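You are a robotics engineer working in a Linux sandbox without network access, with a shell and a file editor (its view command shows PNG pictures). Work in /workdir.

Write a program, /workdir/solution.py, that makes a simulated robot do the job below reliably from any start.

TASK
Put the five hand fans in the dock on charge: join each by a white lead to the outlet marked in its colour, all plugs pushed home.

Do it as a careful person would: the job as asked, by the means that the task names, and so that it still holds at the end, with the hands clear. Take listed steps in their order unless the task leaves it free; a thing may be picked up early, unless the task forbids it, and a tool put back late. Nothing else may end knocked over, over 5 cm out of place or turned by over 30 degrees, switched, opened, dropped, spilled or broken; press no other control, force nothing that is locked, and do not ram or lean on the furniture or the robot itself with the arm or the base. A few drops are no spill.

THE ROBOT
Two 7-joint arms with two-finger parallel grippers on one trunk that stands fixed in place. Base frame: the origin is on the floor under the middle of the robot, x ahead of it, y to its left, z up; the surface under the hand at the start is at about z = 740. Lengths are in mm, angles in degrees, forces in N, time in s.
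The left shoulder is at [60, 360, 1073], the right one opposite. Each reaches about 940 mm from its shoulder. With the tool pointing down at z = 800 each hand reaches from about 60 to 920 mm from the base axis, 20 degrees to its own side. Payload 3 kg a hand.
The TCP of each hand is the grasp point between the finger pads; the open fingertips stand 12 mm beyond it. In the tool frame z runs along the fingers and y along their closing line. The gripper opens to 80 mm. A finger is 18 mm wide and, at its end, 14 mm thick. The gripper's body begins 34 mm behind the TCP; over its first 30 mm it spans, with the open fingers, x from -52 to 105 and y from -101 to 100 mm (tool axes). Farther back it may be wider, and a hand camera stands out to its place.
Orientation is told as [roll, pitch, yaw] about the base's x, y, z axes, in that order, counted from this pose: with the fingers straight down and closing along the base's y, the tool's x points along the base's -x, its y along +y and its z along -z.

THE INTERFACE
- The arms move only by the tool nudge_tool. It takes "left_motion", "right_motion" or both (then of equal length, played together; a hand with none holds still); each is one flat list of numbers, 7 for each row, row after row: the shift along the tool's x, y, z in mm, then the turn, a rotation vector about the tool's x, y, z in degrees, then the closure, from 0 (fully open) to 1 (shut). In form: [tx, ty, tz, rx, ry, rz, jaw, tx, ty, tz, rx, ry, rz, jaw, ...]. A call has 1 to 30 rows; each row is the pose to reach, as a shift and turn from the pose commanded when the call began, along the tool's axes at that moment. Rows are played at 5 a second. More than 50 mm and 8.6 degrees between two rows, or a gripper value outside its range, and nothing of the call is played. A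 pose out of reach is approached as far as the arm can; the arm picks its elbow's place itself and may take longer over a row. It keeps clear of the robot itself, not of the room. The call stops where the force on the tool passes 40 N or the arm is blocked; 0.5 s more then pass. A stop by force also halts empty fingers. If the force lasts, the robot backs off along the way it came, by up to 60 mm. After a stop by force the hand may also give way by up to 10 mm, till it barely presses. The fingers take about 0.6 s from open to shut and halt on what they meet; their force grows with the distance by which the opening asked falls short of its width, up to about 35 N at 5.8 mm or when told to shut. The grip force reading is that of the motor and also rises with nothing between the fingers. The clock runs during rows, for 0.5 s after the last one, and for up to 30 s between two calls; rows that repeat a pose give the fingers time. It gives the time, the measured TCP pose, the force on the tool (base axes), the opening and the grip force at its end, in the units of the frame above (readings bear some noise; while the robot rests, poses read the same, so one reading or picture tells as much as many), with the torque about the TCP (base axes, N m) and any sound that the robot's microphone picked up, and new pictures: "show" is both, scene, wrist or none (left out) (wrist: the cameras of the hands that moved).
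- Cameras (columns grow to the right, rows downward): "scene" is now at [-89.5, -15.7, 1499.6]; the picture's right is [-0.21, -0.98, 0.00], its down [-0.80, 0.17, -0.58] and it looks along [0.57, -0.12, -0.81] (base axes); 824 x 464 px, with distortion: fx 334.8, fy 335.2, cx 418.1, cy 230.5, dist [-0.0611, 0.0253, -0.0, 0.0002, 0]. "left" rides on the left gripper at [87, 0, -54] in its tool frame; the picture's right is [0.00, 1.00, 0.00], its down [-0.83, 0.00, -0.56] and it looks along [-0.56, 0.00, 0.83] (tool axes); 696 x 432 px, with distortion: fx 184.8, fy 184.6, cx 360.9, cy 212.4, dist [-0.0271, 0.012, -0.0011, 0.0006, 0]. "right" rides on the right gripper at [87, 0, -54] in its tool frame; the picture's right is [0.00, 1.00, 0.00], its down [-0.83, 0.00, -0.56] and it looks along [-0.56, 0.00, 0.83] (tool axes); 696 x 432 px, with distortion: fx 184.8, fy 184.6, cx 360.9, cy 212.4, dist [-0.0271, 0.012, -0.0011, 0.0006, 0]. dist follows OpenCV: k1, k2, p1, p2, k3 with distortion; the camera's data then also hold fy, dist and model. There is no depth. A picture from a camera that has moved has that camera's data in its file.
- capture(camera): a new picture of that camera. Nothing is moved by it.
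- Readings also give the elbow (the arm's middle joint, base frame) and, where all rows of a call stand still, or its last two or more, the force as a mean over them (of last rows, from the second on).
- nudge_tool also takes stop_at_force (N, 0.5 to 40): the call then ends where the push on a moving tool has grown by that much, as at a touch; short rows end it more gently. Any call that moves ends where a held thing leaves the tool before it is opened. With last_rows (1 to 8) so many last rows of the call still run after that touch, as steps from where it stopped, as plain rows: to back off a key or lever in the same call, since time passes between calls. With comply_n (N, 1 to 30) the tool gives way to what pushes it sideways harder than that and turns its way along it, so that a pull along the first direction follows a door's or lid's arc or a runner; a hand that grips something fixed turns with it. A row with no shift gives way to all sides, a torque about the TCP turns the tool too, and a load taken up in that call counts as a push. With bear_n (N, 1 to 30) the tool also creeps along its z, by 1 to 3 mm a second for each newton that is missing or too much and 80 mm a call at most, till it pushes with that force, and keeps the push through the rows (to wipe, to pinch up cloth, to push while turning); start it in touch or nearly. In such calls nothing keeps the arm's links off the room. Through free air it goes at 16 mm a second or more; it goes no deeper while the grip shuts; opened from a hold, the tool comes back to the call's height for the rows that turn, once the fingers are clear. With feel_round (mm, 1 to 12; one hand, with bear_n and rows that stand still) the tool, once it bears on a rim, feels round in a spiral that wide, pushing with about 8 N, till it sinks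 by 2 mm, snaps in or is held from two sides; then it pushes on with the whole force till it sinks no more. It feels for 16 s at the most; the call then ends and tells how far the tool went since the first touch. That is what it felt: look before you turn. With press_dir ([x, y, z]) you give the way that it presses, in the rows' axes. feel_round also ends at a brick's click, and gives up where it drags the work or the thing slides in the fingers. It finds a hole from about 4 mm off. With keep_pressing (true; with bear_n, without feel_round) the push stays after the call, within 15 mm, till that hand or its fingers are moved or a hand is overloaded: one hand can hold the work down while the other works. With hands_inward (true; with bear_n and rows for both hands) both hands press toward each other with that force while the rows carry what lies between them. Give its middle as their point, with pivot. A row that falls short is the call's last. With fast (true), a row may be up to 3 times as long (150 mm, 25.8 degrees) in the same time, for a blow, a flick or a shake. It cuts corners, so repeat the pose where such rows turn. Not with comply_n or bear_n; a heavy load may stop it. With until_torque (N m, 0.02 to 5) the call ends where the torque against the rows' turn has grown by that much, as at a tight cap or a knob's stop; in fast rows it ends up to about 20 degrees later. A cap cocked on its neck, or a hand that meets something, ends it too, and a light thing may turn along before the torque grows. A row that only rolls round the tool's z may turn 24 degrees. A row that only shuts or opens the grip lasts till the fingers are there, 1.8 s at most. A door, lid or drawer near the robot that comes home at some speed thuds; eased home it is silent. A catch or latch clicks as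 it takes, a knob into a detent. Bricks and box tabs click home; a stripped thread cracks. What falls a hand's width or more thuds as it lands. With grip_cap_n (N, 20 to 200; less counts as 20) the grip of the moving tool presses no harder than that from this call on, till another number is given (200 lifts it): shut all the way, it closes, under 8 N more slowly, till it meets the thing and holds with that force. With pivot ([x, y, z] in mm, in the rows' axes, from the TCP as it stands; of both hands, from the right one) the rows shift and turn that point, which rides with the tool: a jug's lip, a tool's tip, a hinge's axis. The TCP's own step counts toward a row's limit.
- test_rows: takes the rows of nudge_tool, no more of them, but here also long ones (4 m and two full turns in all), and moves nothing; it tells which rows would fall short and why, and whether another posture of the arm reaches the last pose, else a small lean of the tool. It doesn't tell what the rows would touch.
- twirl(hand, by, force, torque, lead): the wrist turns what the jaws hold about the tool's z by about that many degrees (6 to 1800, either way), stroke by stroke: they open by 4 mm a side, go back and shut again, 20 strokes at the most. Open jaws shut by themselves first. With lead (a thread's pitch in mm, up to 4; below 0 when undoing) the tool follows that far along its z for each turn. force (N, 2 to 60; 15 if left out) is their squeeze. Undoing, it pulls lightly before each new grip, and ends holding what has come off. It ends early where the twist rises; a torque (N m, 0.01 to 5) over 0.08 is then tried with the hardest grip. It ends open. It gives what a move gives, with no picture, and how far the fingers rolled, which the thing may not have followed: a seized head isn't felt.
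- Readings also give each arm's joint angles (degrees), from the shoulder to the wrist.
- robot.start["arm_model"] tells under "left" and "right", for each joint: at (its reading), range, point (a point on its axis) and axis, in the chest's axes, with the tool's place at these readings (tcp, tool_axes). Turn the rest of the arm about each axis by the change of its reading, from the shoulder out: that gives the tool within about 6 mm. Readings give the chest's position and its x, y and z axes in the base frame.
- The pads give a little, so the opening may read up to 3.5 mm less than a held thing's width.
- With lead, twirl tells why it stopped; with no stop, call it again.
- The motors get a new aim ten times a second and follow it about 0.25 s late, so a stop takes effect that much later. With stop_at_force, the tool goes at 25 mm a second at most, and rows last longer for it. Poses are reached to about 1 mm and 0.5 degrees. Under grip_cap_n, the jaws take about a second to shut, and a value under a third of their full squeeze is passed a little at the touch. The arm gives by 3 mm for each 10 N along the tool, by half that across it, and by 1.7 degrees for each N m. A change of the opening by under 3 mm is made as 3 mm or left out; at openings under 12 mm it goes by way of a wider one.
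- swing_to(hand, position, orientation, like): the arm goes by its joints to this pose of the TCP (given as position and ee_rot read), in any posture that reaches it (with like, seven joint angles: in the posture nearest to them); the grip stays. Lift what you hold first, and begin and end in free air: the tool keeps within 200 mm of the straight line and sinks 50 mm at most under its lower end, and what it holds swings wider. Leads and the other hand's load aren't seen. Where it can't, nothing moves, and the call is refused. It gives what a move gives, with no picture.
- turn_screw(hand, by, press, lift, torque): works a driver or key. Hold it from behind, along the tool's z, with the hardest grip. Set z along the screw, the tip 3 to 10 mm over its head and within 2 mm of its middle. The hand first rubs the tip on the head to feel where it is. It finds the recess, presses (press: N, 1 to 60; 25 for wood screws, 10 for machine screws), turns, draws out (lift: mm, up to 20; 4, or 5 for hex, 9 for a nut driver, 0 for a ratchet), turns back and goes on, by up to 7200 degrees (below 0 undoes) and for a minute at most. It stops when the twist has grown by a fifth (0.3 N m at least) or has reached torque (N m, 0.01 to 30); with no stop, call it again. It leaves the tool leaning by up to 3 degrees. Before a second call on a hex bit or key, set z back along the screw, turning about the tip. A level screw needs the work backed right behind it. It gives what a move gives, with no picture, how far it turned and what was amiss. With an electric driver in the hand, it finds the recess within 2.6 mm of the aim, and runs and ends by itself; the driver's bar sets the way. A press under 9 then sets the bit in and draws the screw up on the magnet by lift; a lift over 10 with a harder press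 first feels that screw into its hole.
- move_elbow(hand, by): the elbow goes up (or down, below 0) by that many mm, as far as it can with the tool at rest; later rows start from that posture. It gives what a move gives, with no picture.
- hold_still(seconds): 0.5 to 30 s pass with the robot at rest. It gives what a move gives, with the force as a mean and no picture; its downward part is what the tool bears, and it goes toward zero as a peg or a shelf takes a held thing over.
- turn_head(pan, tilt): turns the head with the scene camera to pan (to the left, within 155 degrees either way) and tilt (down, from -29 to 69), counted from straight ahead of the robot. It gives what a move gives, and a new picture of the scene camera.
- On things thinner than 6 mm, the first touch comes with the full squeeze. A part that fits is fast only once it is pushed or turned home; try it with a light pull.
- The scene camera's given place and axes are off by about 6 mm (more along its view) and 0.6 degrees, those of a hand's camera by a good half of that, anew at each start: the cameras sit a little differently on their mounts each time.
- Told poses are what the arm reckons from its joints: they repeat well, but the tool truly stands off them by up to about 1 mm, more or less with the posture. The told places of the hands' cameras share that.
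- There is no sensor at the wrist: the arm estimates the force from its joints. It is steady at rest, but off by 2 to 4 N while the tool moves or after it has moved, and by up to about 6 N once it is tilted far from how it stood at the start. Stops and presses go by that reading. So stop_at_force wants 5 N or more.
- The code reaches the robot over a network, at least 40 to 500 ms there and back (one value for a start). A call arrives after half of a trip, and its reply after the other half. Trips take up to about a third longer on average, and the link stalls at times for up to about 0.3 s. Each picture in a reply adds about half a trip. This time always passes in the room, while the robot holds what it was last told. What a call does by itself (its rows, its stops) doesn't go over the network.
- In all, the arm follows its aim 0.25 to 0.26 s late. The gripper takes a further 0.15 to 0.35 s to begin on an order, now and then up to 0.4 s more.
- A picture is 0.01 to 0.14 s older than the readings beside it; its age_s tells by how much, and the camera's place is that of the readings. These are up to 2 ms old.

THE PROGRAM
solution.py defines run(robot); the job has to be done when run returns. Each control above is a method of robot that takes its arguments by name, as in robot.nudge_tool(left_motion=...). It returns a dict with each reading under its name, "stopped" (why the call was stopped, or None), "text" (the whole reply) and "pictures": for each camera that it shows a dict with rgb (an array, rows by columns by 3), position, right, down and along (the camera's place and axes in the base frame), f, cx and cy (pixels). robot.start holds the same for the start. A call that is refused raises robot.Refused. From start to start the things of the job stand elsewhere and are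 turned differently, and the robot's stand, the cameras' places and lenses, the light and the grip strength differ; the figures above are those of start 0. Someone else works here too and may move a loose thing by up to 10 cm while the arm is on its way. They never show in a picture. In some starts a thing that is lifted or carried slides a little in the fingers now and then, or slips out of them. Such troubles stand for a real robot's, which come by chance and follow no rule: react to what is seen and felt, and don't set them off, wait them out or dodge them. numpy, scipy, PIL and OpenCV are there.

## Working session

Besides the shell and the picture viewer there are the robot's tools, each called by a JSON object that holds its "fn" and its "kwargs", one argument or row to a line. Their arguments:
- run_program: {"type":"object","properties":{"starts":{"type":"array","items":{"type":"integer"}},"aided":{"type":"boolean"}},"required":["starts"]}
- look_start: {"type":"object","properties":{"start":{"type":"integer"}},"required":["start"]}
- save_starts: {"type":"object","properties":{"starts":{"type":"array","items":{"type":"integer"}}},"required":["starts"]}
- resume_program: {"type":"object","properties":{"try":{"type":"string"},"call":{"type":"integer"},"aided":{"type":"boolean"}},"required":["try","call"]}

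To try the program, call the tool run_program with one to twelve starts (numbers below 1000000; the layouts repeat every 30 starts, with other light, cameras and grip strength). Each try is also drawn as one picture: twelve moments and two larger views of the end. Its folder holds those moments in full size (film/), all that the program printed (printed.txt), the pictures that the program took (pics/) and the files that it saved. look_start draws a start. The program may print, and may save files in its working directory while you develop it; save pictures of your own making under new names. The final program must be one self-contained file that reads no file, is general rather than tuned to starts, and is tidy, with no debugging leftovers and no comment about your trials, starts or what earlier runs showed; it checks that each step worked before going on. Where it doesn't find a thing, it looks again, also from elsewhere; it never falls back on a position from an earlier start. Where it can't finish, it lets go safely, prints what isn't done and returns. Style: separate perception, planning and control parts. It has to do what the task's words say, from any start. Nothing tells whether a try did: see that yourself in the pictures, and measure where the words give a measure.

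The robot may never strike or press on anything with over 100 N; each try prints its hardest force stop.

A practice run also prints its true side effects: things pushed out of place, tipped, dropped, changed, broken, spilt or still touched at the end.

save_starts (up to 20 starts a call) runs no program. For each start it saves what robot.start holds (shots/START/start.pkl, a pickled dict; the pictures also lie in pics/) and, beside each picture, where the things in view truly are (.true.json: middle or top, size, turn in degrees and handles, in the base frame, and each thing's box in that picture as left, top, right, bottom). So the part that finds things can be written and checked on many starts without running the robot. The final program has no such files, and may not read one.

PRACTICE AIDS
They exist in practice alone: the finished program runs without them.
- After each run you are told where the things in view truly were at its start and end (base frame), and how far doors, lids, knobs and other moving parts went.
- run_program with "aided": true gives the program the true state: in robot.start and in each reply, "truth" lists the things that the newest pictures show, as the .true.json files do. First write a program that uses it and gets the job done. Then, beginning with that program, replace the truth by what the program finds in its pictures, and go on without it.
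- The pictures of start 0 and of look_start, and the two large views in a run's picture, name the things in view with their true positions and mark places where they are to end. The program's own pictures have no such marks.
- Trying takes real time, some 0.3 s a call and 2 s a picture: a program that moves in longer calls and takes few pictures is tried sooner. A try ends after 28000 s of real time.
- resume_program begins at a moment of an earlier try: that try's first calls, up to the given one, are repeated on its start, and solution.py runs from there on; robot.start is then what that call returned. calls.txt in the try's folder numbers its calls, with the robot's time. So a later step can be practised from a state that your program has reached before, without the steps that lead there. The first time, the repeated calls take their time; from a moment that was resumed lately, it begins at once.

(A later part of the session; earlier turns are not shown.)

```bash
cd /workdir; cat src/f_plan.py src/g_ctl.py
```

```text
# ============================================================================
# Planning
# ============================================================================

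# A plug is taken with the hand leaning back over its cord, and put in with the hand leaning forward.
GRASP_TILT = -48.0
GRASP_BACK = {LARGE: 6.0, SMALL: 7.0}      # how far behind the plug's middle the TCP goes
CLEAN = 7.0                                # a grasp that costs less has a good hold and takes no cord with it
TRAVEL_HEIGHT = 140.0                      # of the TCP over the table
TETHER_REACH = 278.0                       # how far from one plugged end the other may be laid down

SAFE_X = -95.0                             # a large plug that lies nearer to the dock would be dragged against it


@dataclass
class Station:
    """A pose of the TCP. The yaw isn't wrapped, so it tells which way round the wrist goes."""
    p: np.ndarray
    yaw: float = 0.0
    tilt: float = 0.0
    roll: float = 0.0

    @property
    def angles(self):
        return vec(self.yaw, self.tilt, self.roll)

    @property
    def pose(self):
        return Pose(self.p, tool_axes(*self.angles))

    def shifted(self, shift):
        return replace(self, p=self.p + shift)

    def at_height(self, z):
        return replace(self, p=vec(self.p[0], self.p[1], z))

    def toward(self, other, share):
        return Station(self.p + share * (other.p - self.p), *(self.angles + share * (other.angles - self.angles)))

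    def following(self, before, after):
        """This station, moved over the table as a plug is from one pose to another."""
        swing = wrap(heading(after.R[:, 0]) - heading(before.R[:, 0]))
        return Station(after.p + turn(0, 0, swing) @ (self.p - before.p), self.yaw + swing, self.tilt).at_height(self.p[2])


def camera_station(place, yaw=0.0, tilt=CAMERA_DOWN_TILT):
    return Station(place - tool_axes(yaw, tilt) @ CAMERA_IN_TOOL, yaw, tilt)


def wrist_yaw(hand, yaw):
    """The equal yaw that lies in this wrist's range."""
    return SIDE[hand] * ((SIDE[hand] * yaw + 215) % 360 - 215)


def fingertip_depth(tilt):
    """How far the fingers' lowest edge lies below the TCP."""
    return 12 * np.cos(np.radians(tilt)) + 9 * abs(np.sin(np.radians(tilt)))


@lru_cache
def hand_points(opening, shut_to=None):
    """Points on the underside of the hand, with the fingers' way from this opening to a narrower one."""
    inside = (opening if shut_to is None else shut_to + 3) / 2
    fingers = [(x, side * y, z) for side in (1, -1) for z, half, inner, outer in
               ((12, 9, 0, 14), (8, 9, 0, 14.5), (2, 9, 0, 15), (-4, 9, 0, 15), (-10, 10, 2, 21), (-16, 11, 4, 27),
                (-25, 12, 5, 31))
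               for x in np.linspace(-half, half, 5) for y in np.linspace(inside + inner, opening / 2 + outer, 6)]
    body = [(x, y, z) for y in np.linspace(-106, 106, 28)
            for x, z in ((0, -32), (-23, -32), (23, -32), (-32, -42), (32, -42), (-34, -62), (34, -62))]
    block = [(x, y, z) for y in np.linspace(-27, 27, 9) for x, z in ((-42, -43), (-52, -43), (-52, -52), (-53, -65),
                                                                     (-54, -80), (-47, -110), (-47, -135))]
    camera = [(x, y, z) for y in (-18, 0, 18) for x, z in ((55, -52), (74, -50), (91, -44), (110, -66))]
    return np.array(fingers + body + block + camera, float)


def obstacles(dock, holes):
    """Boxes, in the dock's frame, round the dock and the plugs that stand in these holes."""
    return DOCK_BOXES + [(p - (9, 12, 0), p + (9, 12, 48)) for p in map(dock.frame.local, holes)]


class Relief:
    """Heights over the table of all that is in the hand's way when it goes for one plug, or for a cord."""

    def __init__(self, survey, leads, plug=None, with_own_cord=True):
        self.survey, self.table = survey, survey.dock.table
        self.heights = np.where(survey.white > 0.6, 2 * CORD_RADIUS, -np.inf).astype(np.float32)
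        if plug:
            self._stroke([plug.tail - 6 * plug.axis, plug.pose.p + 17 * plug.axis], plug.shape.body[1] + 9, -np.inf)
        for lead in sorted(leads, key=lambda lead: plug not in lead.plugs):
            if lead.cord is not None and plug not in lead.plugs:
                self._stroke(lead.cord, 2, 2 * CORD_RADIUS)
            elif lead.cord is not None and not with_own_cord:
                near, far = np.array_split(lead.cord if plug is lead.small else lead.cord[::-1], 2)
                self._stroke(near, 11, -np.inf)
                self._stroke(far, 4, 2 * CORD_RADIUS)
        for other in survey.plugs:
            if other is not plug:
                self._stroke(other.spine(7)[1:-1], other.shape.body[1] - 3, 2 * other.pose.p[2] - other.lowest
                             - self.table + 1)
        x, y = np.meshgrid(survey.XS, survey.YS, indexing="ij")
        for low, high in survey.boxes:
            inside = (x > low[0] - 2) & (x < high[0] + 2) & (y > low[1] - 2) & (y < high[1] + 2)
            self.heights[inside] = np.maximum(self.heights[inside], high[2] + HUB_HEIGHT + 1.5)

    def _stroke(self, points, width, height):
        mask = np.zeros(self.heights.shape, np.uint8)
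        line = np.column_stack(self.survey.cell(np.array(points))[::-1]).astype(np.int32)
        cv2.polylines(mask, [line], False, 1, int(round(width / Survey.CELL)))
        self.heights[mask > 0] = height

    def blockage(self, points):
        """Per set of points: (how many touch cords alone, how deep the deepest lies in something taller)."""
        heights = self.heights[self.survey.cell(points)]
        depth = heights - (points[..., 2] - self.table)
        tall = heights > 2 * CORD_RADIUS
        return ((depth > 0) & ~tall).sum(-1), np.where(tall, np.maximum(depth, 0), 0).max(-1)


@dataclass
class Grasp:
    station: Station
    opening: float
    cost: float = 0.0
    slack: float = 0.0      # for a grasp on a cord, how much of it lies between the fingers and the plug


def seen_width(plug):
    return plug.shape.body[1 if plug.roll < 50 else 2]


def leaning_station(hand, plug, table, askew=0.0):
    """Where the hand takes a plug so that it can put it in. The fingers straighten a plug that lies askew."""
    yaw = heading(plug.axis) + 180 + askew
    place = plug.pose.p + GRASP_BACK[plug.shape] * direction(yaw)
    return Station(vec(place[0], place[1], table + fingertip_depth(GRASP_TILT)), wrist_yaw(hand, yaw), GRASP_TILT)


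def leaning_grasp(hand, plug, relief):
    """The leaning grasp, if the plug lies flat on bare table and the hand has room; else None."""
    width = plug.shape.body[1]
    bed = lying(plug.shape, plug.pose.p, heading(plug.axis), relief.table - 3).apply(
        [(x, side * (width / 2 + y), 0) for x in range(-16, 23, 3) for y in (2, 4, 6) for side in (1, -1)])
    if plug.roll > 15 or abs(plug.pitch) > 6 or plug.lowest > relief.table + 2.5 or relief.blockage(bed)[0] > 2:
        return None
    for askew, gap in ((0, 5), (0, 3), (8, 5), (-8, 5)):
        station = leaning_station(hand, plug, relief.table, askew)
        cords, depth = relief.blockage(station.pose.apply(hand_points(width + 2 * gap, width)))
        if cords < 3 and depth == 0 and -130 < SIDE[hand] * station.yaw < 125:
            return Grasp(station, width + 2 * gap)
    return None


def faces_tip(station, plug):
    """Whether the camera is on the side of the plug's tip, as in the leaning grasp."""
    return direction(station.yaw) @ plug.axis < 0


def upright_grasps(hand, plug, relief, leans=(0, -15, 15)):
    """Grasps from above that have room, best first. Those that touch no cord cost less than CLEAN."""
    grasps, width = [], seen_width(plug)
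    for along, rise, flip, lean, gap in itertools.product((0, -5, 5, -10, 10), (1.2, 4.3), (180, 0), leans, (5, 3)):
        place = plug.pose.p + along * plug.axis
        height = max(relief.table, place[2] - plug.shape.body[2] / 2 - 2) + rise + fingertip_depth(lean)
        station = Station(vec(place[0], place[1], height), wrist_yaw(hand, heading(plug.axis) + flip), lean)
        cords, depth = relief.blockage(station.pose.apply(hand_points(width + 2 * gap, width)))
        if depth == 0:
            cost = min(cords, 12) + 0.1 * cords + 0.15 * abs(along) + 2.5 * (rise - 1.2) + 0.08 * abs(lean)
            grasps.append(Grasp(station, width + 2 * gap, cost + 0.5 * (5 - gap)))
    return sorted(grasps, key=lambda grasp: grasp.cost + CLEAN / 2 * (not faces_tip(grasp.station, plug)))


def cord_grasps(hand, cord, evidence, relief, edge):
    """Grasps from above on a cord, given from its plug on, that have room and take nothing else; best first."""
    grasps, local = [], relief.survey.dock.frame.local(cord)
    for k in range(1, len(cord) - 2):
        way, height = unit(cord[k + 2] - cord[k - 1]), cord[k, 2] - relief.table
        if evidence[max(k - 2, 0):k + 3].mean() < 0.55 or abs(way[2]) > 0.9 or local[k, 0] < edge + 14:
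            continue
        for swing, overlap, opening in itertools.product((0, -25, 25, 180, 155, 205), (9, 4.5, 0.5), (22, 13)):
            tips = max(height - overlap, 0.0) if height > 7 else 0.0
            station = Station(vec(*cord[k, :2], relief.table + tips + fingertip_depth(0)),
                              wrist_yaw(hand, heading(way) + swing))
            cords, depth = relief.blockage(station.pose.apply(hand_points(opening, 8.0)))
            if depth == 0 and cords < 3:
                cost = (0.1 * k * CORD_STEP + 0.1 * abs(wrap(2 * swing)) + 0.02 * abs(station.yaw) + 2 * cords
                        + 0.7 * (9 - overlap) + 3 * (opening < 20) * (1 + (height > 7)) + 4 * (local[k, 0] > 10))
                grasps.append(Grasp(station, opening, cost, (k + 1) * CORD_STEP))
    return sorted(grasps, key=lambda grasp: grasp.cost)


def hauling_way(hand, grasp, plug, way, place, relief, tether):
    """Stations by which a plug is lifted on its cord, which runs this way in the fingers, and laid down at a place.

    None if the cord's other end would be pulled."""
    start, axis, hang = grasp.station, place.R[:, 0], grasp.slack + plug.shape.length
    yaw = start.yaw + np.clip(wrap(heading(-axis) - heading(way)), -70, 70)
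    yaw = yaw if wrist_yaw(hand, yaw) == yaw else start.yaw
    tip = vec(*(place.p + axis * plug.shape.length / 2)[:2], relief.table + fingertip_depth(0))
    below = np.vstack([np.linspace(a, b, 30) for a, b in ((plug.pose.p, start.p), (start.p, tip))])
    height = min(hang, 130.0) + max(relief.blockage(np.column_stack([below[:, :2], np.full(60, relief.table)]))[1], 0)
    laying = [Station(tip - back * axis + up * UP, yaw) for back, up in
              ((18, height), (18, 0.8 * min(hang, 130.0)), (0.65 * hang, 0.45 * min(hang, 130.0)), (0.95 * hang, 5.0))]
    for k, station in enumerate(laying):
        depth = relief.blockage(station.pose.apply(hand_points(grasp.opening + 8)))[1]
        laying[k] = station.shifted((depth + 8) * (depth > 0) * UP)
    stations = [start.at_height(max(laying[0].p[2], start.p[2] + 20))] + laying
    if tether is None or all(np.linalg.norm(s.p - tether - 35 * UP) < CORD_LENGTH - 45 - grasp.slack for s in stations):
        return stations
    return None


def leaning_over(start, goal, table):
    """Stations by which the fingers, on both sides of a plug, go from an upright grasp to the leaning one."""
    stations = [start.toward(replace(goal, yaw=start.yaw), share) for share in np.linspace(0, 1, 8)[1:]]
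    return [station.at_height(table + fingertip_depth(station.tilt) + 2.0) for station in stations]


def scrapes(hand, plug, relief):
    """Strokes of a fingertip's edge across a plug, best first: (station, shift).

    They draw a flat plug out to where it can be grasped, and tip over one that stands on its edge."""
    on_edge, width = plug.roll > 50, seen_width(plug)
    top, options = 2 * plug.pose.p[2] - plug.lowest, []
    track = [(x, y, 0) for x in np.linspace(-0.4, 0.45, 10) * plug.shape.length for y in np.linspace(0, 1, 10)]
    for yaw, length in itertools.product(heading(plug.axis) + vec(90, -90), (14, 22, 30)):
        shift, cost = -length * direction(yaw), 0.1 * length
        swept = vec(*plug.pose.p[:2], relief.table + 1) + np.array(track) @ [
            direction(heading(plug.axis)), shift * (1 + (width / 2 + 3) / length), UP]
        cords, depth = relief.blockage(swept)
        if not on_edge:
            grasps = [upright_grasps(hand, Plug(plug.shape, plug.pose.shifted(shift * (1 + error / length))), relief,
                                     (0,)) for error in (-3, 1)]
            cost += np.mean([min([grasp.cost for grasp in some], default=np.inf) for some in grasps])
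        if depth > 0 or cost > CLEAN + 3:
            continue
        for tilt, beyond, along in itertools.product((10, 0) if on_edge else (30, 24, 18), (2.0, 0.5, -1.0), (0, 7, -7)):
            edge = plug.pose.p + (width / 2 + beyond) * direction(yaw) + along * plug.axis
            edge[2] = top - (5.0 if on_edge else 3.2)
            start = Station(edge - tool_axes(yaw, tilt) @ (9, 0, 12), wrist_yaw(hand, yaw), tilt)
            hull = start.pose.apply(hand_points(3.0)) + np.linspace(0, 1, 4)[:, None, None] * shift
            if relief.blockage(hull.reshape(-1, 3))[1] == 0:
                options.append((cost + 0.3 * cords - 1.5 * beyond + 0.15 * abs(along) - 0.05 * tilt
                                + 0.01 * abs(start.yaw), start, shift))
    return [option[1:] for option in sorted(options, key=lambda option: option[0])]


def resting_places(hand, plug, lead, relief, edge, hole, avoid):
    """(cost, pose), best first, in which a plug could be laid on bare table with room for the hand to lean over.

    avoid lists (point, radius) of places to keep away from. A cord that is pushed back, kinked or turned far would
    spring or twist."""
    dock, shape, tether = relief.survey.dock, plug.shape, lead.socket
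    anchor = tether if lead.cord is None else lead.cord[len(lead.cord) // 2]
    anchor = plug.tail - 150 * plug.axis if anchor is None else anchor
    spots = plane_grid(dock.frame, np.arange(edge + 26, 60, 10.0), np.arange(-450, 451, 15.0), -HUB_HEIGHT)
    spots = spots.reshape(-1, 3)
    spots = spots[relief.survey.known[relief.survey.cell(spots)] & (SIDE[hand] * spots[:, 1] > -270)]
    if tether is not None:
        spots = spots[np.linalg.norm(spots - tether, axis=1) < TETHER_REACH]
    distance = np.linalg.norm(spots - plug.pose.p, axis=1)
    penalty = (0.1 * distance + 0.3 * np.maximum(distance - 150, 0) + 0.4 * np.maximum(abs(spots - hole)[:, 1] - 250, 0)
               + sum(20.0 * (np.linalg.norm(spots - point, axis=1) < radius) for point, radius in avoid))
    if tether is None:
        penalty += 0.25 * np.maximum(np.linalg.norm(plug.pose.p - anchor) - np.linalg.norm(spots - anchor, axis=1), 0)
        penalty += (shape is LARGE) * np.maximum(dock.frame.local(spots)[:, 0] - SAFE_X + 25, 0)
    bed = plane_grid(Pose(vec(0, 0, 0.5), np.eye(3)), np.arange(-30, 30, 3.5), np.arange(-30, 31, 3.5)).reshape(-1, 3)
    hull, options = hand_points(shape.body[1] + 12) * (1, 1.02, 1), []
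    for yaw in SIDE[hand] * np.arange(-105, 106, 15):
        model = Plug(shape, lying(shape, (0, 0), yaw + 180, 0))
        leaning = leaning_station(hand, model, 0).shifted(-3 * model.axis)
        points = np.vstack([bed @ model.pose.R.T, leaning.pose.apply(hull),
                            Station(vec(0, 0, 13), yaw).pose.apply(hull)])
        cords, depth = relief.blockage(spots[:, None] + points[points[:, 2] < 90])
        trailing = anchor - (spots - 25 * model.axis)
        kink = abs(wrap(np.degrees(np.arctan2(trailing[:, 1], trailing[:, 0])) - yaw))
        swing = abs(wrap(yaw + 180 - heading(plug.axis)))
        shoulder = np.linalg.norm((spots - 130 * model.axis - (60, 360 * SIDE[hand], 0))[:, :2], axis=1)
        cost = (penalty + 4 * np.minimum(cords, 10) + 0.5 * cords + 100 * (depth > 0) + 5 * depth
                + 0.08 * swing + 0.5 * max(swing - 50, 0) + 0.3 * np.maximum(kink - 25, 0)
                + 0.03 * abs(yaw) + 0.2 * max(SIDE[hand] * yaw - 75, 0)
                + 0.5 * np.maximum(shoulder - 630, 0) + 0.5 * np.maximum(300 - shoulder, 0))
        options += [(cost[i], lying(shape, spots[i], yaw + 180, relief.table)) for i in np.argsort(cost)[:2]]
    return sorted(options, key=lambda option: option[0])


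def insertion_station(hole, held, dock, height, tilt=None):
    """The station at which the held plug (given in tool axes) stands upright with its tip this high over a hole."""
    if tilt is None:
        tilt = 90 - np.degrees(np.arctan2(held.axis[2], held.axis[0]))
    tip = held.pose.p + held.axis * held.shape.length / 2
    return Station(hole + height * UP - tool_axes(dock.yaw, tilt) @ tip, dock.yaw, tilt)


def next_fan(fans, dock):
    """Middle fans first, and none whose large plug would stand where the camera must go for a later one."""
    def blocks(fan):
        outlet = ROW[dock.outlet_of_fan[fan]] * OUTLET_PITCH
        return any(abs(outlet - ROW[other] * FAN_PITCH) < 30 for other in fans if other != fan)
    return min(fans, key=lambda fan: (blocks(fan), abs(ROW[fan]), fan))


def lead_for(fan, fans, leads, dock):
    """Of the leads that fall to this fan's side when all are shared out along the row, the one farthest in front."""
    places = dock.frame.local([lead.middle for lead in leads])
    doubts = [(lead.doubt + 150 * (len(lead.plugs) < 2)) ** 2 for lead in leads]
    cost = (places[:, 1] - FAN_PITCH * ROW[fans, None]) ** 2 + doubts
    cost[fans.index(fan)] -= 1e7
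    shares = [j for i, j in zip(*linear_sum_assignment(cost)) if np.sign(ROW[fans[i]]) == np.sign(ROW[fan])]
    return leads[min(shares, key=lambda j: dock.frame.local([plug.pose.p for plug in leads[j].plugs])[:, 0].mean())]


# ============================================================================
# Control
# ============================================================================

class Setback(Exception):
    """A step didn't work out; the job looks again and goes on from what it finds."""


class Arm:
    """One arm with its gripper and camera."""

    def __init__(self, robot, hand):
        self.robot, self.hand, self.side = robot, hand, SIDE[hand]
        self.reply = robot.start
        self.mount = np.zeros(6)
        self.dock = None
        self.sounds = []
        self.opening = min(self.width, FULL_OPENING)
        self.station = Station(np.zeros(3))
        self._adopt_pose()

    @property
    def pose(self):
        angles = Rotation.from_euler("xyz", self.reply[self.hand + "_ee_rot"], degrees=True)
        return Pose(vec(*self.reply[self.hand + "_position"]), angles.as_matrix() @ TOOL_DOWN)

    @property
    def width(self):
        return self.reply[self.hand + "_grip_width"]

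    @property
    def force(self):
        return vec(*self.reply[self.hand + "_contact_force"])

    @property
    def contorted(self):
        joints = self.reply[self.hand + "_joint angles"]
        return abs(joints[2]) > 65 or abs(joints[0]) > 100

    def _adopt_pose(self):
        """Count from the measured pose, as the robot does after a stop."""
        self.aim = self.pose
        pitch, roll, yaw = Rotation.from_matrix(self.aim.R @ TOOL_DOWN).as_euler("yxz", degrees=True)
        self.station = Station(self.aim.p, self.station.yaw + wrap(yaw - self.station.yaw), -pitch, roll)

    def _note(self, reply):
        self.reply = reply
        for line in reply["text"].splitlines():
            if line.startswith("heard"):
                self.sounds += re.findall(r"snap|pop|thud", line)
        debug_reply(self, reply)  #DBG

    def _path(self, stations, step, angle):
        path, here = [], self.station
        for goal in stations:
            swing = np.linalg.norm(goal.angles - here.angles)
            count = max(1, int(np.ceil(max(np.linalg.norm(goal.p - here.p) / step, swing / angle))))
            path += [here.toward(goal, (k + 1) / count) for k in range(count)]
            here = goal
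        return path

    def _rows(self, path):
        closure = 1 - self.opening / FULL_OPENING
        rows = [(*self.aim.local(s.p), *rotvec_of(self.aim.R.T @ s.pose.R), closure) for s in path]
        return {self.hand + "_motion": [float(value) for row in rows for value in row]}

    def can_follow(self, *stations):
        for step, angle in ((100, 25), (200, 45), (400, 90)):
            path = self._path(stations, step, angle)
            if len(path) <= 30:
                try:
                    return "fall short" not in self.robot.test_rows(**self._rows(path))["text"]
                except self.robot.Refused:
                    break
        return False

    def move(self, *stations, step=40.0, rest=1, **options):
        """Go through these stations. Returns why the move ended early, or None."""
        path = self._path(stations, step, 7.5)
        path += path[-1:] * rest
        for start in range(0, len(path), 20):
            part = path[start:start + 20]
            try:
                self._note(self.robot.nudge_tool(**self._rows(part), **options))
            except self.robot.Refused as refusal:
                self._adopt_pose()
                return str(refusal)
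            self.station, self.aim = part[-1], part[-1].pose
            short = "out of reach" in self.reply["text"] or np.linalg.norm(self.pose.p - self.aim.p) > 12
            if self.reply["stopped"] or short or "bear_n" in options:
                self._adopt_pose()
                return self.reply["stopped"] or ("out of reach" if short else None)
        return None

    def go(self, *stations, **options):
        """A move that has to get through."""
        why = self.move(*stations, **options)
        if why:
            debug("stopped", why[:90], self.force)  #DBG
            raise Setback(f"the {self.hand} arm didn't get through")

    def close_in(self, target, heights, **options):
        """Come down over a target by stages, each making up for what the arm missed sideways in the last."""
        offset = np.zeros(3)
        for height in heights:
            self.go(target.shifted(height * UP + offset), step=14, **options)
            offset = offset + np.clip(0.9 * (target.p - self.pose.p) * (1, 1, 0), -2, 2)
        return target.shifted(offset)

    def grip(self, opening):
        self.opening = opening
        self.move(self.station, rest=2)
        return self.width

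    def look(self):
        reply = self.robot.capture(camera=self.hand)
        view = View(reply["pictures"][self.hand], self.mount, self.pose, self.width)
        debug_view(self, reply, view)  #DBG
        return view

    def reset_posture(self):
        """Swing to the posture in the middle of the joints' ranges, where the hand stands."""
        place = self.station.p
        like = [-self.side * heading(place - (60, 360 * self.side, 0)), -20, 0, 145, 0, 58, 0]
        try:
            self._note(self.robot.swing_to(hand=self.hand, position=[float(v) for v in place],
                                           orientation=[0.0, 0.0, 0.0], like=[float(v) for v in like]))
        except self.robot.Refused:
            return
        self.station = Station(place)
        self._adopt_pose()
```

```bash
cd /workdir; sed -n 1,290p src/h_job.py
```

```text
# ============================================================================
# The job
# ============================================================================

TABLE_GUESS = 740.0
PARKING = vec(450, 430, 1040)
# (yaw, tilt, the camera's place in the dock's frame) for the left hand; mirrored for the right.
CALIBRATION_VIEWS = [(0, -34, (0, 0, 190)), (0, 10, (-10, 60, 170)), (0, 45, (-110, 0, 125)),
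                     (-55, 0, (-50, 85, 160)), (-110, -15, (10, 70, 175))]


SURVEY_PLACES = [(-30, -130), (-120, -20), (-30, 90), (-120, 200), (-30, 310)]
# The camera's place and the tool's tilt.
DOCK_VIEWS = [(-90, -100, 140, 10), (10, -60, 230, -15), (-60, 0, 190, 0), (10, 60, 230, -15), (-90, 100, 140, 10)]
SURVEY_REACH = 130.0        # how far past the robot's middle a hand's camera goes
ROUNDS = 2
STEPS_PER_PLUG = 14
RUN_IN = 22.0               # a plug is drawn forward by this much as it is laid down, which straightens its cord
PUSH_FORCE = 28.0
SEARCH_PATTERN = [(0, 0), (1.4, 0), (-1.4, 0), (0, 1.4), (0, -1.4), (2.8, 0), (-2.8, 0)]
LEAN_PATTERN = [(0, 0), (-2, 0), (2, 0), (0, 1.5), (0, -1.5), (-4, 0), (4, 0)]


class Job:
    def __init__(self, robot):
        self.robot = robot
        self.arms = {hand: Arm(robot, hand) for hand in SIDE}
        self.working = None             # the arm that is over the table
        self.edge = None                # the table's near edge, in the dock's frame
        self.leads = []                 # the unfinished leads as last seen
        self.lead = None                # the one of them that is being worked on
        self.seated = set()             # (shape, fan) of each plug that is home
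        self.begin_plug()
        self.taken_at = None            # the station at which the plug in the fingers was picked up

    def begin_plug(self):
        self.setbacks = self.scrapes_in_a_row = self.safety_moves = 0
        self.tried_places = []          # (point, radius) where a plug has been laid down
        self.tried_grasps = []          # where the cord has been reached for

    # ---- arms

    def park(self, arm):
        spot = Station(PARKING * (1, arm.side, 1))
        arm.move(arm.station.at_height(max(arm.station.p[2], 900)), spot)
        arm.reset_posture()

    def take_over(self, hand):
        arm = self.arms[hand]
        if self.working not in (None, arm):
            self.park(self.working)
        debug("joints", hand, vec(*arm.reply[hand + "_joint angles"]).round())  #DBG
        if arm.contorted:
            self.park(arm)
        self.working = arm
        return arm

    def route(self, arm, goal):
        """Stations that lead up, over everything, and to the place above goal."""
        height = (arm.dock.table if arm.dock else TABLE_GUESS) + TRAVEL_HEIGHT
        rise = [arm.station.at_height(height)] if arm.station.p[2] < height - 15 else []
        return rise + [goal.at_height(max(goal.p[2], height))]

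    def look_from(self, arm, station):
        arm.move(*self.route(arm, station), station)
        return arm.look()

    # ---- the dock

    def find_dock(self):
        best = (None, 0.0)
        for pan, tilt in ((0, 54), (-18, 50), (18, 50), (0, 40)):
            view = View(self.robot.turn_head(pan=pan, tilt=tilt)["pictures"]["scene"])
            best = max(best, locate_dock(view, TABLE_GUESS), key=lambda found: found[1])
            if best[1] > 2.7:
                break
        return best[0]

    def measure_dock(self, arm, rough):
        for attempt in range(3):
            frame, views = rough.nudged(vec(-15 * attempt, 20 * attempt * arm.side, 0, 0, 0, 0)), []
            for yaw, tilt, place in CALIBRATION_VIEWS:
                place = frame.apply(vec(*place) * (1, arm.side, 1))
                views.append(self.look_from(arm, camera_station(place, heading(frame.R[:, 0]) + yaw * arm.side, tilt)))
                if len(views) == 1:
                    rough, _ = locate_labels(views[0], rough)
                    frame = frame if attempt else rough
            result = calibrate(views, rough)
            if result:
                arm.mount, arm.dock = result
                debug("dock", arm.hand, arm.mount, arm.dock.frame.p, arm.dock.yaw, arm.dock.outlet_of_fan)  #DBG
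                return
        raise Setback("the dock could not be measured")

    def hole(self, arm, shape, fan):
        return arm.dock.sockets[fan] if shape is SMALL else arm.dock.outlets[arm.dock.outlet_of_fan[fan]]

    # ---- the table

    def survey_views(self, arm, places):
        arm.opening = 0.0
        farthest = -SURVEY_REACH - arm.side * arm.dock.frame.p[1]
        places = [arm.dock.frame.apply((x, max(y, farthest) * arm.side, 200)) for x, y in places]
        if np.linalg.norm(places[-1] - arm.station.p) < np.linalg.norm(places[0] - arm.station.p):
            places.reverse()
        return [self.look_from(arm, camera_station(place, arm.dock.yaw)) for place in places]

    def dock_views(self, arm, place):
        """Pictures of the dock, from above and from the front, round this place in its row."""
        arm.opening = 0.0
        middle = arm.side * max(arm.side * arm.dock.frame.local(place)[1], -60 - arm.side * arm.dock.frame.p[1])
        return [self.look_from(arm, camera_station(arm.dock.frame.apply((x, middle + y, z)), arm.dock.yaw, tilt))
                for x, y, z, tilt in DOCK_VIEWS]

    def survey(self, arm):
        """Look over this arm's part of the table, from other places after a setback, and regroup the leads."""
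        places = np.array(SURVEY_PLACES) + [(0, 0), (-25, 40), (25, -40)][self.setbacks % 3]
        outermost = max([arm.side * arm.dock.frame.local(p.pose.p)[1] for p in self.lead.plugs], default=0)
        if outermost > 340 or self.setbacks > 1:
            places = np.vstack([places, (-100, 440)])
        boxes = obstacles(arm.dock, [self.hole(arm, *key) for key in self.seated])
        survey = Survey(self.survey_views(arm, places), arm.dock, boxes)
        debug_survey(arm, survey)  #DBG
        self.leads = pair_plugs(survey, self.leads)
        same = [lead for lead in self.leads if lead.socket is self.lead.socket]
        if not same:
            self.leads.append(self.lead)
            raise Setback("no lead is in sight")
        self.lead = min(same, key=lambda lead: unlike(lead, self.lead) + 0.01 * sum(
            np.linalg.norm(lead.plugs[0].pose.p - old.pose.p) for old in self.lead.plugs if lead.plugs))
        debug_leads(self)  #DBG
        return survey

    # ---- handling plugs on the table

    def approach(self, arm, plug, station, opening):
        """Look from above a station and come down close over it. Returns the plug as seen there, and the station
        moved with it."""
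        arm.opening = opening
        arm.go(*self.route(arm, station), station.shifted(45 * UP), step=32)
        view = arm.look()
        seen = plug_at(view, plug)
        debug_plug("close", view, seen)  #DBG
        if not seen:
            raise Setback(f"the {plug.shape.name} plug is no longer where it was")
        return seen, arm.close_in(station.following(plug.pose, seen.pose), (16,))

    def lower(self, arm, station, beyond=0.0):
        """Go down to a station, or a little beyond, till something is felt. Returns the height above the station."""
        for height, step in ((4.0, 4.0), (-beyond, 1.5)):
            if arm.station.p[2] > station.p[2] + height and arm.move(station.shifted(height * UP), step=step,
                                                                     rest=int(height <= 0), stop_at_force=6.0):
                break
        debug("down", arm.pose.p[2] - station.p[2], arm.force)  #DBG
        return arm.pose.p[2] - station.p[2]

    def take(self, arm, plug, station):
        """From just above the leaning grasp, touch the table and shut. Returns the plug in tool axes."""
        gap = self.lower(arm, station, 2.5)
        gap = gap if gap < 1.5 else self.lower(arm, station, 2.5)
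        if gap > 2.5:
            raise Setback("the hand met something above the table")
        width = arm.grip(0.0)
        debug("grip", width)  #DBG
        if abs(width - plug.shape.body[1] + 0.7) > 0.9:
            raise Setback(f"the fingers didn't shut cleanly on the {plug.shape.name} plug")
        self.taken_at = arm.station
        held = arm.pose.inverse() @ lying(plug.shape, plug.pose.p, arm.station.yaw + 180,
                                          arm.pose.p[2] - fingertip_depth(GRASP_TILT) - max(gap - 0.7, 0))
        return Plug(plug.shape, Pose(held.p * (1, 0, 1), TOOL_DOWN @ turn(0, GRASP_TILT, 0) @ turn(0, 0, 180)))

    def let_go(self, arm):
        """Open a little and draw the fingers back along themselves."""
        self.taken_at = None
        arm.grip(min(arm.width + 9, FULL_OPENING))
        arm.move(arm.station.shifted(-32 * arm.aim.R[:, 2] + 6 * UP), step=12, rest=0)

    def can_insert(self, arm, way, grasp, hole):
        """Whether the arm can go this way to a leaning grasp, and on from there to the hole."""
        over = Station(hole + (-10, 0, 25), arm.dock.yaw, 90 + GRASP_TILT)
        return arm.can_follow(*way, grasp, grasp.shifted(100 * UP), over.shifted(70 * UP), over)

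    def plan_carry(self, arm, survey, lead, plug, hole, limit, avoid):
        """The best grasp under this cost and a resting place, both in reach: (grasp, place, lift), or None."""
        grasps = [g for g in upright_grasps(arm.hand, plug, Relief(survey, self.leads, plug)) if g.cost < limit]
        if not grasps:
            return None
        relief = Relief(survey, self.leads, plug, with_own_cord=False)
        places = resting_places(arm.hand, plug, lead, relief, self.edge, hole, self.tried_places + avoid)
        flipped = [g for g in grasps if faces_tip(g.station, plug) != faces_tip(grasps[0].station, plug)]
        places = [place for cost, place in places[:8] if cost < places[0][0] + 40 + 20 * self.setbacks]
        for grasp, place in itertools.product(grasps[:1] + flipped[:1], places):
            start, end = grasp.station, grasp.station.following(plug.pose, place)
            leaning = leaning_station(arm.hand, Plug(plug.shape, place), relief.table)
            if faces_tip(start, plug) and abs(end.yaw - leaning.yaw) > 90:
                continue
            if arm.can_follow(*self.route(arm, start), start, end, leaning.shifted(40 * UP), leaning):
                hull = np.vstack([hand_points(grasp.opening), box_corners((-33, -9, 0), (33, 9, 14))])
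                behind = end.shifted(-RUN_IN * place.R[:, 0])
                way = np.vstack([a.toward(b, share).pose.apply(hull) for a, b in ((start, behind), (behind, end))
                                 for share in np.linspace(0, 1, 16)])
                return grasp, place, relief.blockage(way)[1] + 22
        return None

    def carry(self, arm, plug, grasp, place, lift):
        """Take a plug from above and set it down, still in the fingers. Returns whether it met nothing but table."""
        debug("carry", plug.shape.name, grasp.cost, grasp.station.p, grasp.station.angles, place.p, heading(-place.R[:, 0]))  #DBG
        seen, start = self.approach(arm, plug, grasp.station, grasp.opening)
        if self.lower(arm, start) > 4.0:
            raise Setback("the fingers met something above the table")
        if arm.grip(0.0) < 5:
            raise Setback(f"the fingers missed the {plug.shape.name} plug")
        debug("grip", arm.width)  #DBG
        self.taken_at = arm.station
        end = arm.station.following(seen.pose, place)
        end = end.at_height(max(end.p[2] + place.p[2] - seen.pose.p[2], arm.dock.table + fingertip_depth(end.tilt)))
        plug.pose = place
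        self.tried_places.append((place.p, 30.0))
        self.scrapes_in_a_row = 0
        arm.go(arm.station.shifted(lift * UP), end.shifted(lift * UP - RUN_IN * plug.axis), end.shifted(lift * UP),
               end.shifted(10 * UP), step=22, rest=0)
        if arm.width < 5:
            raise Setback(f"the {plug.shape.name} plug slipped out of the fingers")
        gap = self.lower(arm, end)
        self.taken_at = None
        return gap < 2.2

    def regrasp(self, arm, plug, relief):
        """Change from the upright to the leaning grasp, with the loosened fingers keeping the plug in line.

        The hand follows a plug that its cord pushes out of them."""
        station = leaning_station(arm.hand, plug, relief.table)
        arm.grip(plug.shape.body[1] + 4)
        arm.go(*leaning_over(arm.station, station, relief.table), stop_at_force=14.0)
        for _ in range(4):
            view = arm.look()
            plug = plug_near(view, plug, arm.dock)
            debug_plug("caged", view, plug)  #DBG
            if not plug or plug.roll > 25:
                break
            along, aside, _ = (leaning_station(arm.hand, plug, relief.table).p - station.p) @ turn(0, 0, station.yaw)
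            askew = abs(wrap(heading(-plug.axis) - station.yaw))
            if abs(along) < 6 and abs(aside) < (arm.opening - plug.shape.body[1]) / 2 + 1 and askew < 22:
                station = station.shifted(along * direction(station.yaw))
                if abs(along) > 2:
                    arm.go(station.shifted(2.5 * UP), step=3)
                return self.take(arm, plug, station)
            grasp = leaning_grasp(arm.hand, plug, relief)
            if not grasp or abs(grasp.station.yaw - station.yaw) > 45:
                break
            station = grasp.station
            arm.grip(max(grasp.opening, arm.opening))
            arm.go(station.shifted(2.5 * UP), step=5, stop_at_force=14.0)
        self.let_go(arm)
        return None

    def scrape(self, arm, plug, relief):
        """Move a plug sideways with a fingertip, if there is a stroke that helps and is in reach."""
        for start, shift in scrapes(arm.hand, plug, relief)[:60:6]:
            if arm.can_follow(*self.route(arm, start), start, start.shifted(shift)):
                self.scrapes_in_a_row += 1
                debug("scrape", plug.shape.name, start.p, start.angles, shift)  #DBG
                if self.lower(arm, self.approach(arm, plug, start, 0.0)[1]) > 5.0:
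                    raise Setback("the fingers met something above the plug")
                arm.move(arm.station.shifted(shift), step=3, stop_at_force=12.0)
                arm.move(arm.station.shifted(30 * UP - 0.2 * shift), step=12, rest=0)
                plug.pose = plug.pose.shifted(shift)
                return True
        return False

    def cord_of(self, arm, survey, shape):
        """The plug in question, and its cord in space from there on, with the evidence for each point.

        The cord is followed from the other end if the plug isn't in sight."""
        plug, tether, dock = self.lead.plug(shape), self.lead.socket, arm.dock
        if not (self.lead.plugs or tether is not None):
            raise Setback("the lead isn't in sight")
        views = survey.pictures
        if not plug or dock.frame.local(plug.tail)[0] > -45:
            views = views + self.dock_views(arm, self.lead.plugs[0].tail if self.lead.plugs else tether)
        if plug:
            return plug, *follow_cord(views, dock, self.edge, plug.tail, -plug.axis, 150)
        start, way = (tether + 33 * UP, UP) if tether is not None else (self.lead.plugs[0].tail, -self.lead.plugs[0].axis)
        cord, evidence = (part[::-1] for part in follow_cord(views, dock, self.edge, start, way, CORD_LENGTH))
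        outward = heading(cord[0] - cord[8])
        plug = Plug(shape, lying(shape, cord[0] + 20 * direction(outward), outward, dock.table))
        return plug, cord[:38], evidence[:38]
```

```bash
cd /workdir; sed -n 290,540p src/h_job.py; cat d15.py dbg.py build.py ed.py
```

```text
    def haul(self, arm, survey, shape, hole):
        """Lift a plug that can't be seen or got at by its cord, and lay it down in the open."""
        plug, cord, evidence = self.cord_of(arm, survey, shape)
        debug("cord", arm.dock.frame.local(cord[::6]).round().tolist(), evidence.mean())  #DBG
        relief = Relief(survey, self.leads, plug, with_own_cord=False)
        places = resting_places(arm.hand, plug, self.lead, relief, self.edge + 25, hole,
                                self.tried_places + [(plug.pose.p, 40.0)])
        grasps = cord_grasps(arm.hand, cord, evidence, Relief(survey, self.leads), self.edge)
        grasps = [g for g in grasps if all(np.linalg.norm(g.station.p - p) > 12 for p in self.tried_grasps)]
        for grasp, (_, place) in itertools.product(grasps[:40:8], places[:12]):
            k = int(grasp.slack / CORD_STEP)
            way = hauling_way(arm.hand, grasp, plug, cord[k] - cord[k - 2], place, relief, self.lead.socket)
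            if way and arm.can_follow(*self.route(arm, grasp.station), grasp.station, *way):
                break
        else:
            return False
        debug("haul", grasp.slack, grasp.cost, grasp.station.p, grasp.station.yaw, place.p, heading(-place.R[:, 0]))  #DBG
        self.tried_grasps.append(grasp.station.p)
        arm.opening = grasp.opening
        arm.go(*self.route(arm, grasp.station), grasp.station.shifted(45 * UP), step=32)
        self.lower(arm, arm.close_in(grasp.station, (16,)), 2.0)
        width = arm.grip(0.0)
        debug("grip", width)  #DBG
        if not 1.0 < width < 7.5:
            raise Setback("the fingers missed the cord")
        self.tried_places.append((place.p, 30.0))
        self.scrapes_in_a_row = 0
        arm.move(*way, step=5, stop_at_force=8.0)
        debug_after(self, arm)  #DBG
        self.let_go(arm)
        return True

    def pick(self, arm, survey, plug, hole):
        """Get the plug into the leaning grasp and return it in tool axes; or, where that can't be done yet, move it
        or a plug that is in its way, and return None."""
        relief = Relief(survey, self.leads, plug)
        grasp = leaning_grasp(arm.hand, plug, relief)
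        if grasp and self.can_insert(arm, self.route(arm, grasp.station), grasp.station, hole):
            return self.take(arm, *self.approach(arm, plug, grasp.station, grasp.opening))
        may_scrape = self.scrapes_in_a_row < 3
        if plug.roll > 50 and may_scrape and self.scrape(arm, plug, relief):
            return None
        plan = self.plan_carry(arm, survey, self.lead, plug, hole, CLEAN, [])
        if not plan and (may_scrape and self.scrape(arm, plug, relief) or self.clear_away(arm, survey, plug, hole)
                         or self.haul(arm, survey, plug.shape, hole)):
            return None
        plan = plan or self.plan_carry(arm, survey, self.lead, plug, hole, np.inf, [])
        if not plan:
            raise Setback(f"the {plug.shape.name} plug can't be got at")
        relief = Relief(survey, self.leads, plug, with_own_cord=False)
        flat = self.carry(arm, plug, *plan) and -2.0 < arm.width - plug.shape.body[1] < 1.2
        station = leaning_station(arm.hand, plug, relief.table)
        if flat and faces_tip(arm.station, plug) and self.can_insert(arm, [], station, hole):
            return self.regrasp(arm, plug, relief)
        self.let_go(arm)
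        return None

    def make_safe(self, arm, survey, hole):
        """Carry the large plug away from the dock if it lies so near that its cord would drag it into a corner."""
        large = self.lead.large
        if not large or arm.dock.frame.local(large.pose.p)[0] < SAFE_X + 15 or self.safety_moves == 2:
            return False
        avoid = [(plug.pose.p, 60.0) for plug in self.lead.plugs if plug is not large]
        plan = self.plan_carry(arm, survey, self.lead, large, hole, CLEAN, avoid)
        if plan:
            self.safety_moves += 1
            self.carry(arm, large, *plan)
            self.let_go(arm)
        return bool(plan)

    def clear_away(self, arm, survey, plug, hole):
        """Carry off the nearest plug that crowds this one, if any can be taken."""
        others = [(np.linalg.norm(other.pose.p - plug.pose.p), lead, other) for lead in self.leads
                  for other in lead.plugs if other is not plug]
        for gap, lead, other in sorted(others, key=lambda entry: entry[0]):
            plan = gap < 65 and self.plan_carry(arm, survey, lead, other, hole, CLEAN, [(plug.pose.p, 85.0)] * 2)
            if plan:
                self.carry(arm, other, *plan)
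                self.let_go(arm)
                return True
        return False

    # ---- plugging in

    def check_hold(self, arm, view, held):
        if arm.width < 5:
            raise Setback(f"the {held.shape.name} plug slipped out of the fingers")
        seen = plug_in_fingers(view, Plug(held.shape, arm.pose @ held.pose))
        debug_plug("held", view, seen)  #DBG
        pose = arm.pose.inverse() @ seen.pose
        debug("held change", held.pose.local(pose.p), rotvec_of(held.pose.R.T @ pose.R), arm.width)  #DBG
        return Plug(held.shape, pose) if seen.score > 0.3 else held

    def check_hole(self, arm, view, shape, hole):
        """The hole, moved sideways to where the picture that shows the held plug has it."""
        frame = Pose(hole, arm.dock.frame.R)
        aside = find_middle(view, frame, (-22, 6), 20.0)
        debug("hole", aside)  #DBG
        return frame.apply((0, aside, 0)) if abs(aside) < 2.6 else hole

    def push(self, arm, target, mouth):
        """Push straight down from target, firmly. Returns how deep the tip then is."""
        arm.move(target.at_height(mouth.p[2] - 20), step=1.3, stop_at_force=max(PUSH_FORCE - max(arm.force[2], 0), 6))
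        debug("push", arm.pose.p - mouth.p, arm.force, arm.sounds, arm.width)  #DBG
        return mouth.p[2] - arm.pose.p[2]

    def sweep(self, arm, mouth, side):
        """Brush a cord off the hole with the held plug's tip, coming from this side."""
        start, end = mouth.shifted(13 * side + 1.5 * UP), mouth.shifted(-6 * side + 1.5 * UP)
        arm.go(start.shifted(9 * UP), step=4)
        debug("sweep", side)  #DBG
        if self.lower(arm, start) < 1.2:
            arm.move(end, step=2, stop_at_force=6.0)

    def plug_in(self, arm, held, hole):
        shape, dock = held.shape, arm.dock
        over = insertion_station(hole, held, dock, 80)
        arm.go(arm.station.shifted(25 * UP + 6 * unit(hole - arm.station.p)), step=10, rest=0)
        arm.go(arm.station.shifted(75 * UP + 20 * unit(hole - arm.station.p)), over, step=28, rest=2)
        view = arm.look()
        held, hole = self.check_hold(arm, view, held), self.check_hole(arm, view, shape, hole)
        mouth = insertion_station(hole, held, dock, 0, 90 + GRASP_TILT - (2.5 if shape is SMALL else 0))
        forward, left = dock.frame.R[:, 0], dock.frame.R[:, 1]
        misses, sides = list(SEARCH_PATTERN), [left, -left, -forward]
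        arm.close_in(mouth, (22, 9))
        while misses:
            target = arm.close_in(mouth.shifted(dock.frame.R @ (*misses[0], 0)), (4, 2.5))
            arm.sounds.clear()
            debug("aim", misses[0], arm.pose.p - mouth.p)  #DBG
            depth = self.push(arm, target, mouth)
            for lean in LEAN_PATTERN:
                if depth > 2.5 and "snap" not in arm.sounds:
                    arm.move(mouth.shifted(dock.frame.R @ (*lean, 0)).at_height(arm.station.p[2]), step=1.0,
                             stop_at_force=12.0)
                    depth = self.push(arm, arm.station, mouth)
            if "snap" in arm.sounds:
                if depth < shape.tip[0] - 1.5:
                    self.push(arm, arm.station, mouth)
                self.let_go(arm)
                debug_after(self, arm)  #DBG
                return
            arm.go(arm.station.at_height(max(arm.station.p[2], mouth.p[2]) + 4), step=3, rest=0)
            if depth < -2 and sides:
                self.sweep(arm, mouth, sides.pop(0))
            else:
                misses.pop(0)
        debug_after(self, arm)  #DBG
        raise Setback(f"the {shape.name} plug didn't go into its hole")

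    # ---- one fan

    def recover(self, arm):
        """Lay back what the fingers hold, and get clear."""
        if self.taken_at and arm.width > 5:
            arm.move(*self.route(arm, self.taken_at), self.taken_at.shifted(14 * UP), step=25)
            self.lower(arm, self.taken_at, 1.0)
        self.let_go(arm)

    def advance(self, arm, fan, shape, stuck):
        """Look at the table and do the next thing that brings this fan's plug nearer to its hole."""
        survey, hole = self.survey(arm), self.hole(arm, shape, fan)
        plug = self.lead.plug(shape)
        if stuck and self.haul(arm, survey, shape, hole) or shape is SMALL and self.make_safe(arm, survey, hole):
            return
        if not plug:
            raise Setback(f"the {shape.name} plug isn't in sight")
        held = self.pick(arm, survey, plug, hole)
        if held:
            self.plug_in(arm, held, hole)
            self.seated.add((shape, fan))

    def hand_for(self, fan, shape, other):
        """The hand on the side of the plug or its fan, or else the other one."""
        plug, dock = self.lead.plug(shape), self.working.dock
        offset = dock.frame.local(plug.pose.p)[1] if plug else 0.0
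        side = offset if abs(offset) > 190 else ROW[fan] or (-plug.axis[1] if plug and shape is SMALL else self.working.side)
        other = other and (not plug or abs(plug.pose.p[1]) < 260)
        return "left" if (side > 0) != other else "right"

    def seat(self, fan, shape):
        self.begin_plug()
        in_a_row = 0
        for _ in range(STEPS_PER_PLUG):
            arm = self.take_over(self.hand_for(fan, shape, self.setbacks % 5 > 2))
            try:
                self.advance(arm, fan, shape, in_a_row >= (2 if self.lead.plug(shape) else 1))
                in_a_row = 0
            except Setback as setback:
                print(f"Trying again: {setback}.")
                self.recover(arm)
                self.setbacks, in_a_row = self.setbacks + 1, in_a_row + 1
            if (shape, fan) in self.seated:
                return True
            if in_a_row == 6:
                break
        return False

    def connect(self, fan):
        dock = self.working.dock
        if (SMALL, fan) in self.seated:
            self.lead = min((lead for lead in self.leads if lead.socket is not None),
                            key=lambda lead: np.linalg.norm(lead.socket - dock.sockets[fan]))
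        else:
            free = [lead for lead in self.leads if lead.socket is None]
            if not free:
                return
            self.lead = lead_for(fan, [k for k in range(len(ROW)) if (SMALL, k) not in self.seated], free, dock)
            if not self.seat(fan, SMALL):
                return
            self.lead.small, self.lead.cord, self.lead.socket = None, None, dock.sockets[fan]
        if self.seat(fan, LARGE):
            self.leads.remove(self.lead)

    def run(self):
        for arm in self.arms.values():
            self.park(arm)
        rough, views = self.find_dock(), []
        for hand in SIDE:
            arm = self.take_over(hand)
            self.measure_dock(arm, rough)
            views += self.survey_views(arm, SURVEY_PLACES[1:])
        survey = Survey(views, arm.dock)
        debug_survey(arm, survey)  #DBG
        self.edge = survey.front_edge()
        self.leads = pair_plugs(survey, [])
        for _ in range(ROUNDS):
            fans = [fan for fan in range(len(ROW)) if (LARGE, fan) not in self.seated]
            while fans:
                fan = next_fan(fans, arm.dock)
                debug("FAN", fan, self.edge)  #DBG
                self.connect(fan)
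                fans.remove(fan)
        debug_final(self)  #DBG
        self.park(self.working)
        _print("seated", len(self.seated), "setbacks", _D["n"])  #DBG


def run(robot):
    try:  #DBG
        Job(robot).run()  #DBG
    finally:  #DBG
        debug_end(robot)  #DBG
    return  #DBG
    Job(robot).run()
# offline haul plans for stuck states
from d11 import *
ims=[]
for s in sys.argv[2:]:
    run=f'{sys.argv[1]}_start{s}'; D=pickle.load(open(f'runs/{run}/dbg.pkl','rb'))
    for _,k,xy,what in stuck(run):
        if xy is None: continue
        S=survey_of(D,k); F=S.dock.frame; leads=pair_plugs(S,[]); hand=D['views'][D['surveys'][k]['views'][0]]['hand']
        p=min(S.plugs,key=lambda p:np.linalg.norm(F.local(p.pose.p)[:2]-xy)); P,ev=follow_cord(S.pictures,S.dock,-168,p.tail,-p.axis,150)
        lead=([l for l in leads if p in l.plugs]+[Lead(large=p)])[0]
        if what=='large' and not lead.small: lead.socket=S.dock.sockets[1]
        t=time.time(); G=cord_grasps(hand,P,ev,Relief(S,leads),-168); t=time.time()-t; R=Relief(S,leads,p,False)
        pl=resting_places(hand,p,lead,R,-143,S.dock.sockets[1 if xy[1]>0 else 3],[(p.pose.p,40)])
        if not G: print(s,k,'no grasp'); continue
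        g=G[0]; kk=int(g.slack/5); ways=[hauling_way(hand,g,p,P[kk]-P[kk-2],q,R,lead.socket) for _,q in pl[:12]]; i=[w is not None for w in ways].index(True)
        print(s,k,xy,f'{t:.1f}s n{len(G)} slack{g.slack} cost{g.cost:.0f} op{g.opening}',F.local(g.station.p).round(),round(g.station.yaw),'->',i,round(pl[i][0]),F.local(pl[i][1].p)[:2].round(),round(heading(-pl[i][1].R[:,0])),[int(w.p[2]-752) for w in ways[i]])

import pickle as _pk, sys as _sys, time as _tm
np.set_printoptions(precision=1,suppress=True,linewidth=200)
_D={'views':[],'surveys':[],'plugs':[],'t':0,'n':0}
_F=open('log.txt','w') if __name__!='sol_dev' else _sys.stdout
def debug(*a):
    print(f"[{_D['t']:.0f}]",*[round(float(x),2) if isinstance(x,(float,np.floating)) else x for x in a],file=_F,flush=True)
def debug_reply(arm,r):
    _D['t']=r['t']
    ex=[l for l in r['text'].split('\n') if not l.startswith(('left_','right_','chest','head','t:','stops so','pictures','left joints','right joints')) and 'joints allow' not in l and 'changed by as much as was asked' not in l]
    if ex: debug('   !',' | '.join(ex)[:150])
def debug_view(arm,r,v):
    p=dict(r['pictures'][arm.hand]); p['rgb']=cv2.imencode('.png',p['rgb'])[1]
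    v.no=len(_D['views']); v.truth=r.get('truth'); _D['views'].append(dict(pic=p,hand=arm.hand,tool=(v.tool.p,v.tool.R),opening=v.opening,mount=arm.mount,truth=r.get('truth'),t=_D['t']))
def _cmp(views,p):
    T=[x for v in views for x in (v.truth or []) if 'plug' in x['name']]
    s=f"{p.shape.name[0]}{p.pose.p.round()} h{heading(p.axis):.0f} r{p.roll:.0f} p{p.pitch:.0f} s{p.score:.2f}"
    if T:
        x=min(T,key=lambda x:np.linalg.norm(x['centre']-p.pose.p)); e=x['centre']-p.pose.p
        s+=f" e{p.pose.local(x['centre'])} tilt{x['tilt']}" if x['name'][0]==p.shape.name[0] and np.linalg.norm(e)<9 else ' FALSE'
    return s
def debug_survey(arm,S):
    d=S.dock; _D['surveys'].append(dict(views=[v.no for v in S.views],dock=(d.frame.p,d.frame.R,d.outlets,d.sockets,d.outlet_of_fan),t=_D['t']))
    odd=[s for p in S.plugs for s in [_cmp(S.views,p)] if 'FALSE' in s or p.score<.6 or p.roll>10 or abs(p.pitch)>3]
    debug('survey',len(_D['surveys'])-1,[v.no for v in S.views],len(S.plugs),'plugs;',' / '.join(odd))
def debug_plug(tag,v,p):
    if p is None: return debug(tag,v.no,None)
    _D['plugs'].append((tag,v.no,p.shape.name,p.pose.p.copy(),p.pose.R.copy(),p.score)); debug(tag,v.no,_cmp([v],p))
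def debug_leads(J):
    f=lambda p:'-' if p is None else '%d,%d'%tuple(J.working.dock.frame.local(p.pose.p)[:2])
    debug('  leads',*[f"{'*' if l is J.lead else ''}[{f(l.small)} {f(l.large)} d{l.doubt:.0f}{'' if l.cord is None else 'c'}]" for l in J.leads])
def debug_after(J,arm):
    v=arm.look(); debug('after',v.no)
def debug_final(J):
    arm=J.working; v=J.dock_views(arm,arm.dock.frame.apply((0,110*arm.side,0)))[-1]
    debug('final',v.no)
def debug_end(robot):
    _pk.dump(_D,open('dbg.pkl','wb'))

if __name__!='sol_dev':
    _print=print
    def print(*a): _D['n']+=1; debug('SETBACK',*a)
import glob,sys,re
final='final' in sys.argv
src=''.join(open(f).read() for f in sorted(glob.glob('/workdir/src/*.py')))
if final: src=''.join(l for l in src.splitlines(True) if '#DBG' not in l)
else: src+=open('/workdir/dbg.py').read()
open('/workdir/solution.py' if 'out' in sys.argv or final else '/workdir/sol_dev.py','w').write(src)
def sub(f,a,b,n=1):
    f='/workdir/src/'+f+'.py'; s=open(f).read(); assert s.count(a)>=1,(f,a[:60]); open(f,'w').write(s.replace(a,b) if n==0 else s.replace(a,b,n))
def between(f,a,b,new):
    f='/workdir/src/'+f+'.py'; s=open(f).read(); i=s.index(a); j=s.index(b,i) if b else len(s); open(f,'w').write(s[:i]+new+s[j:])
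```

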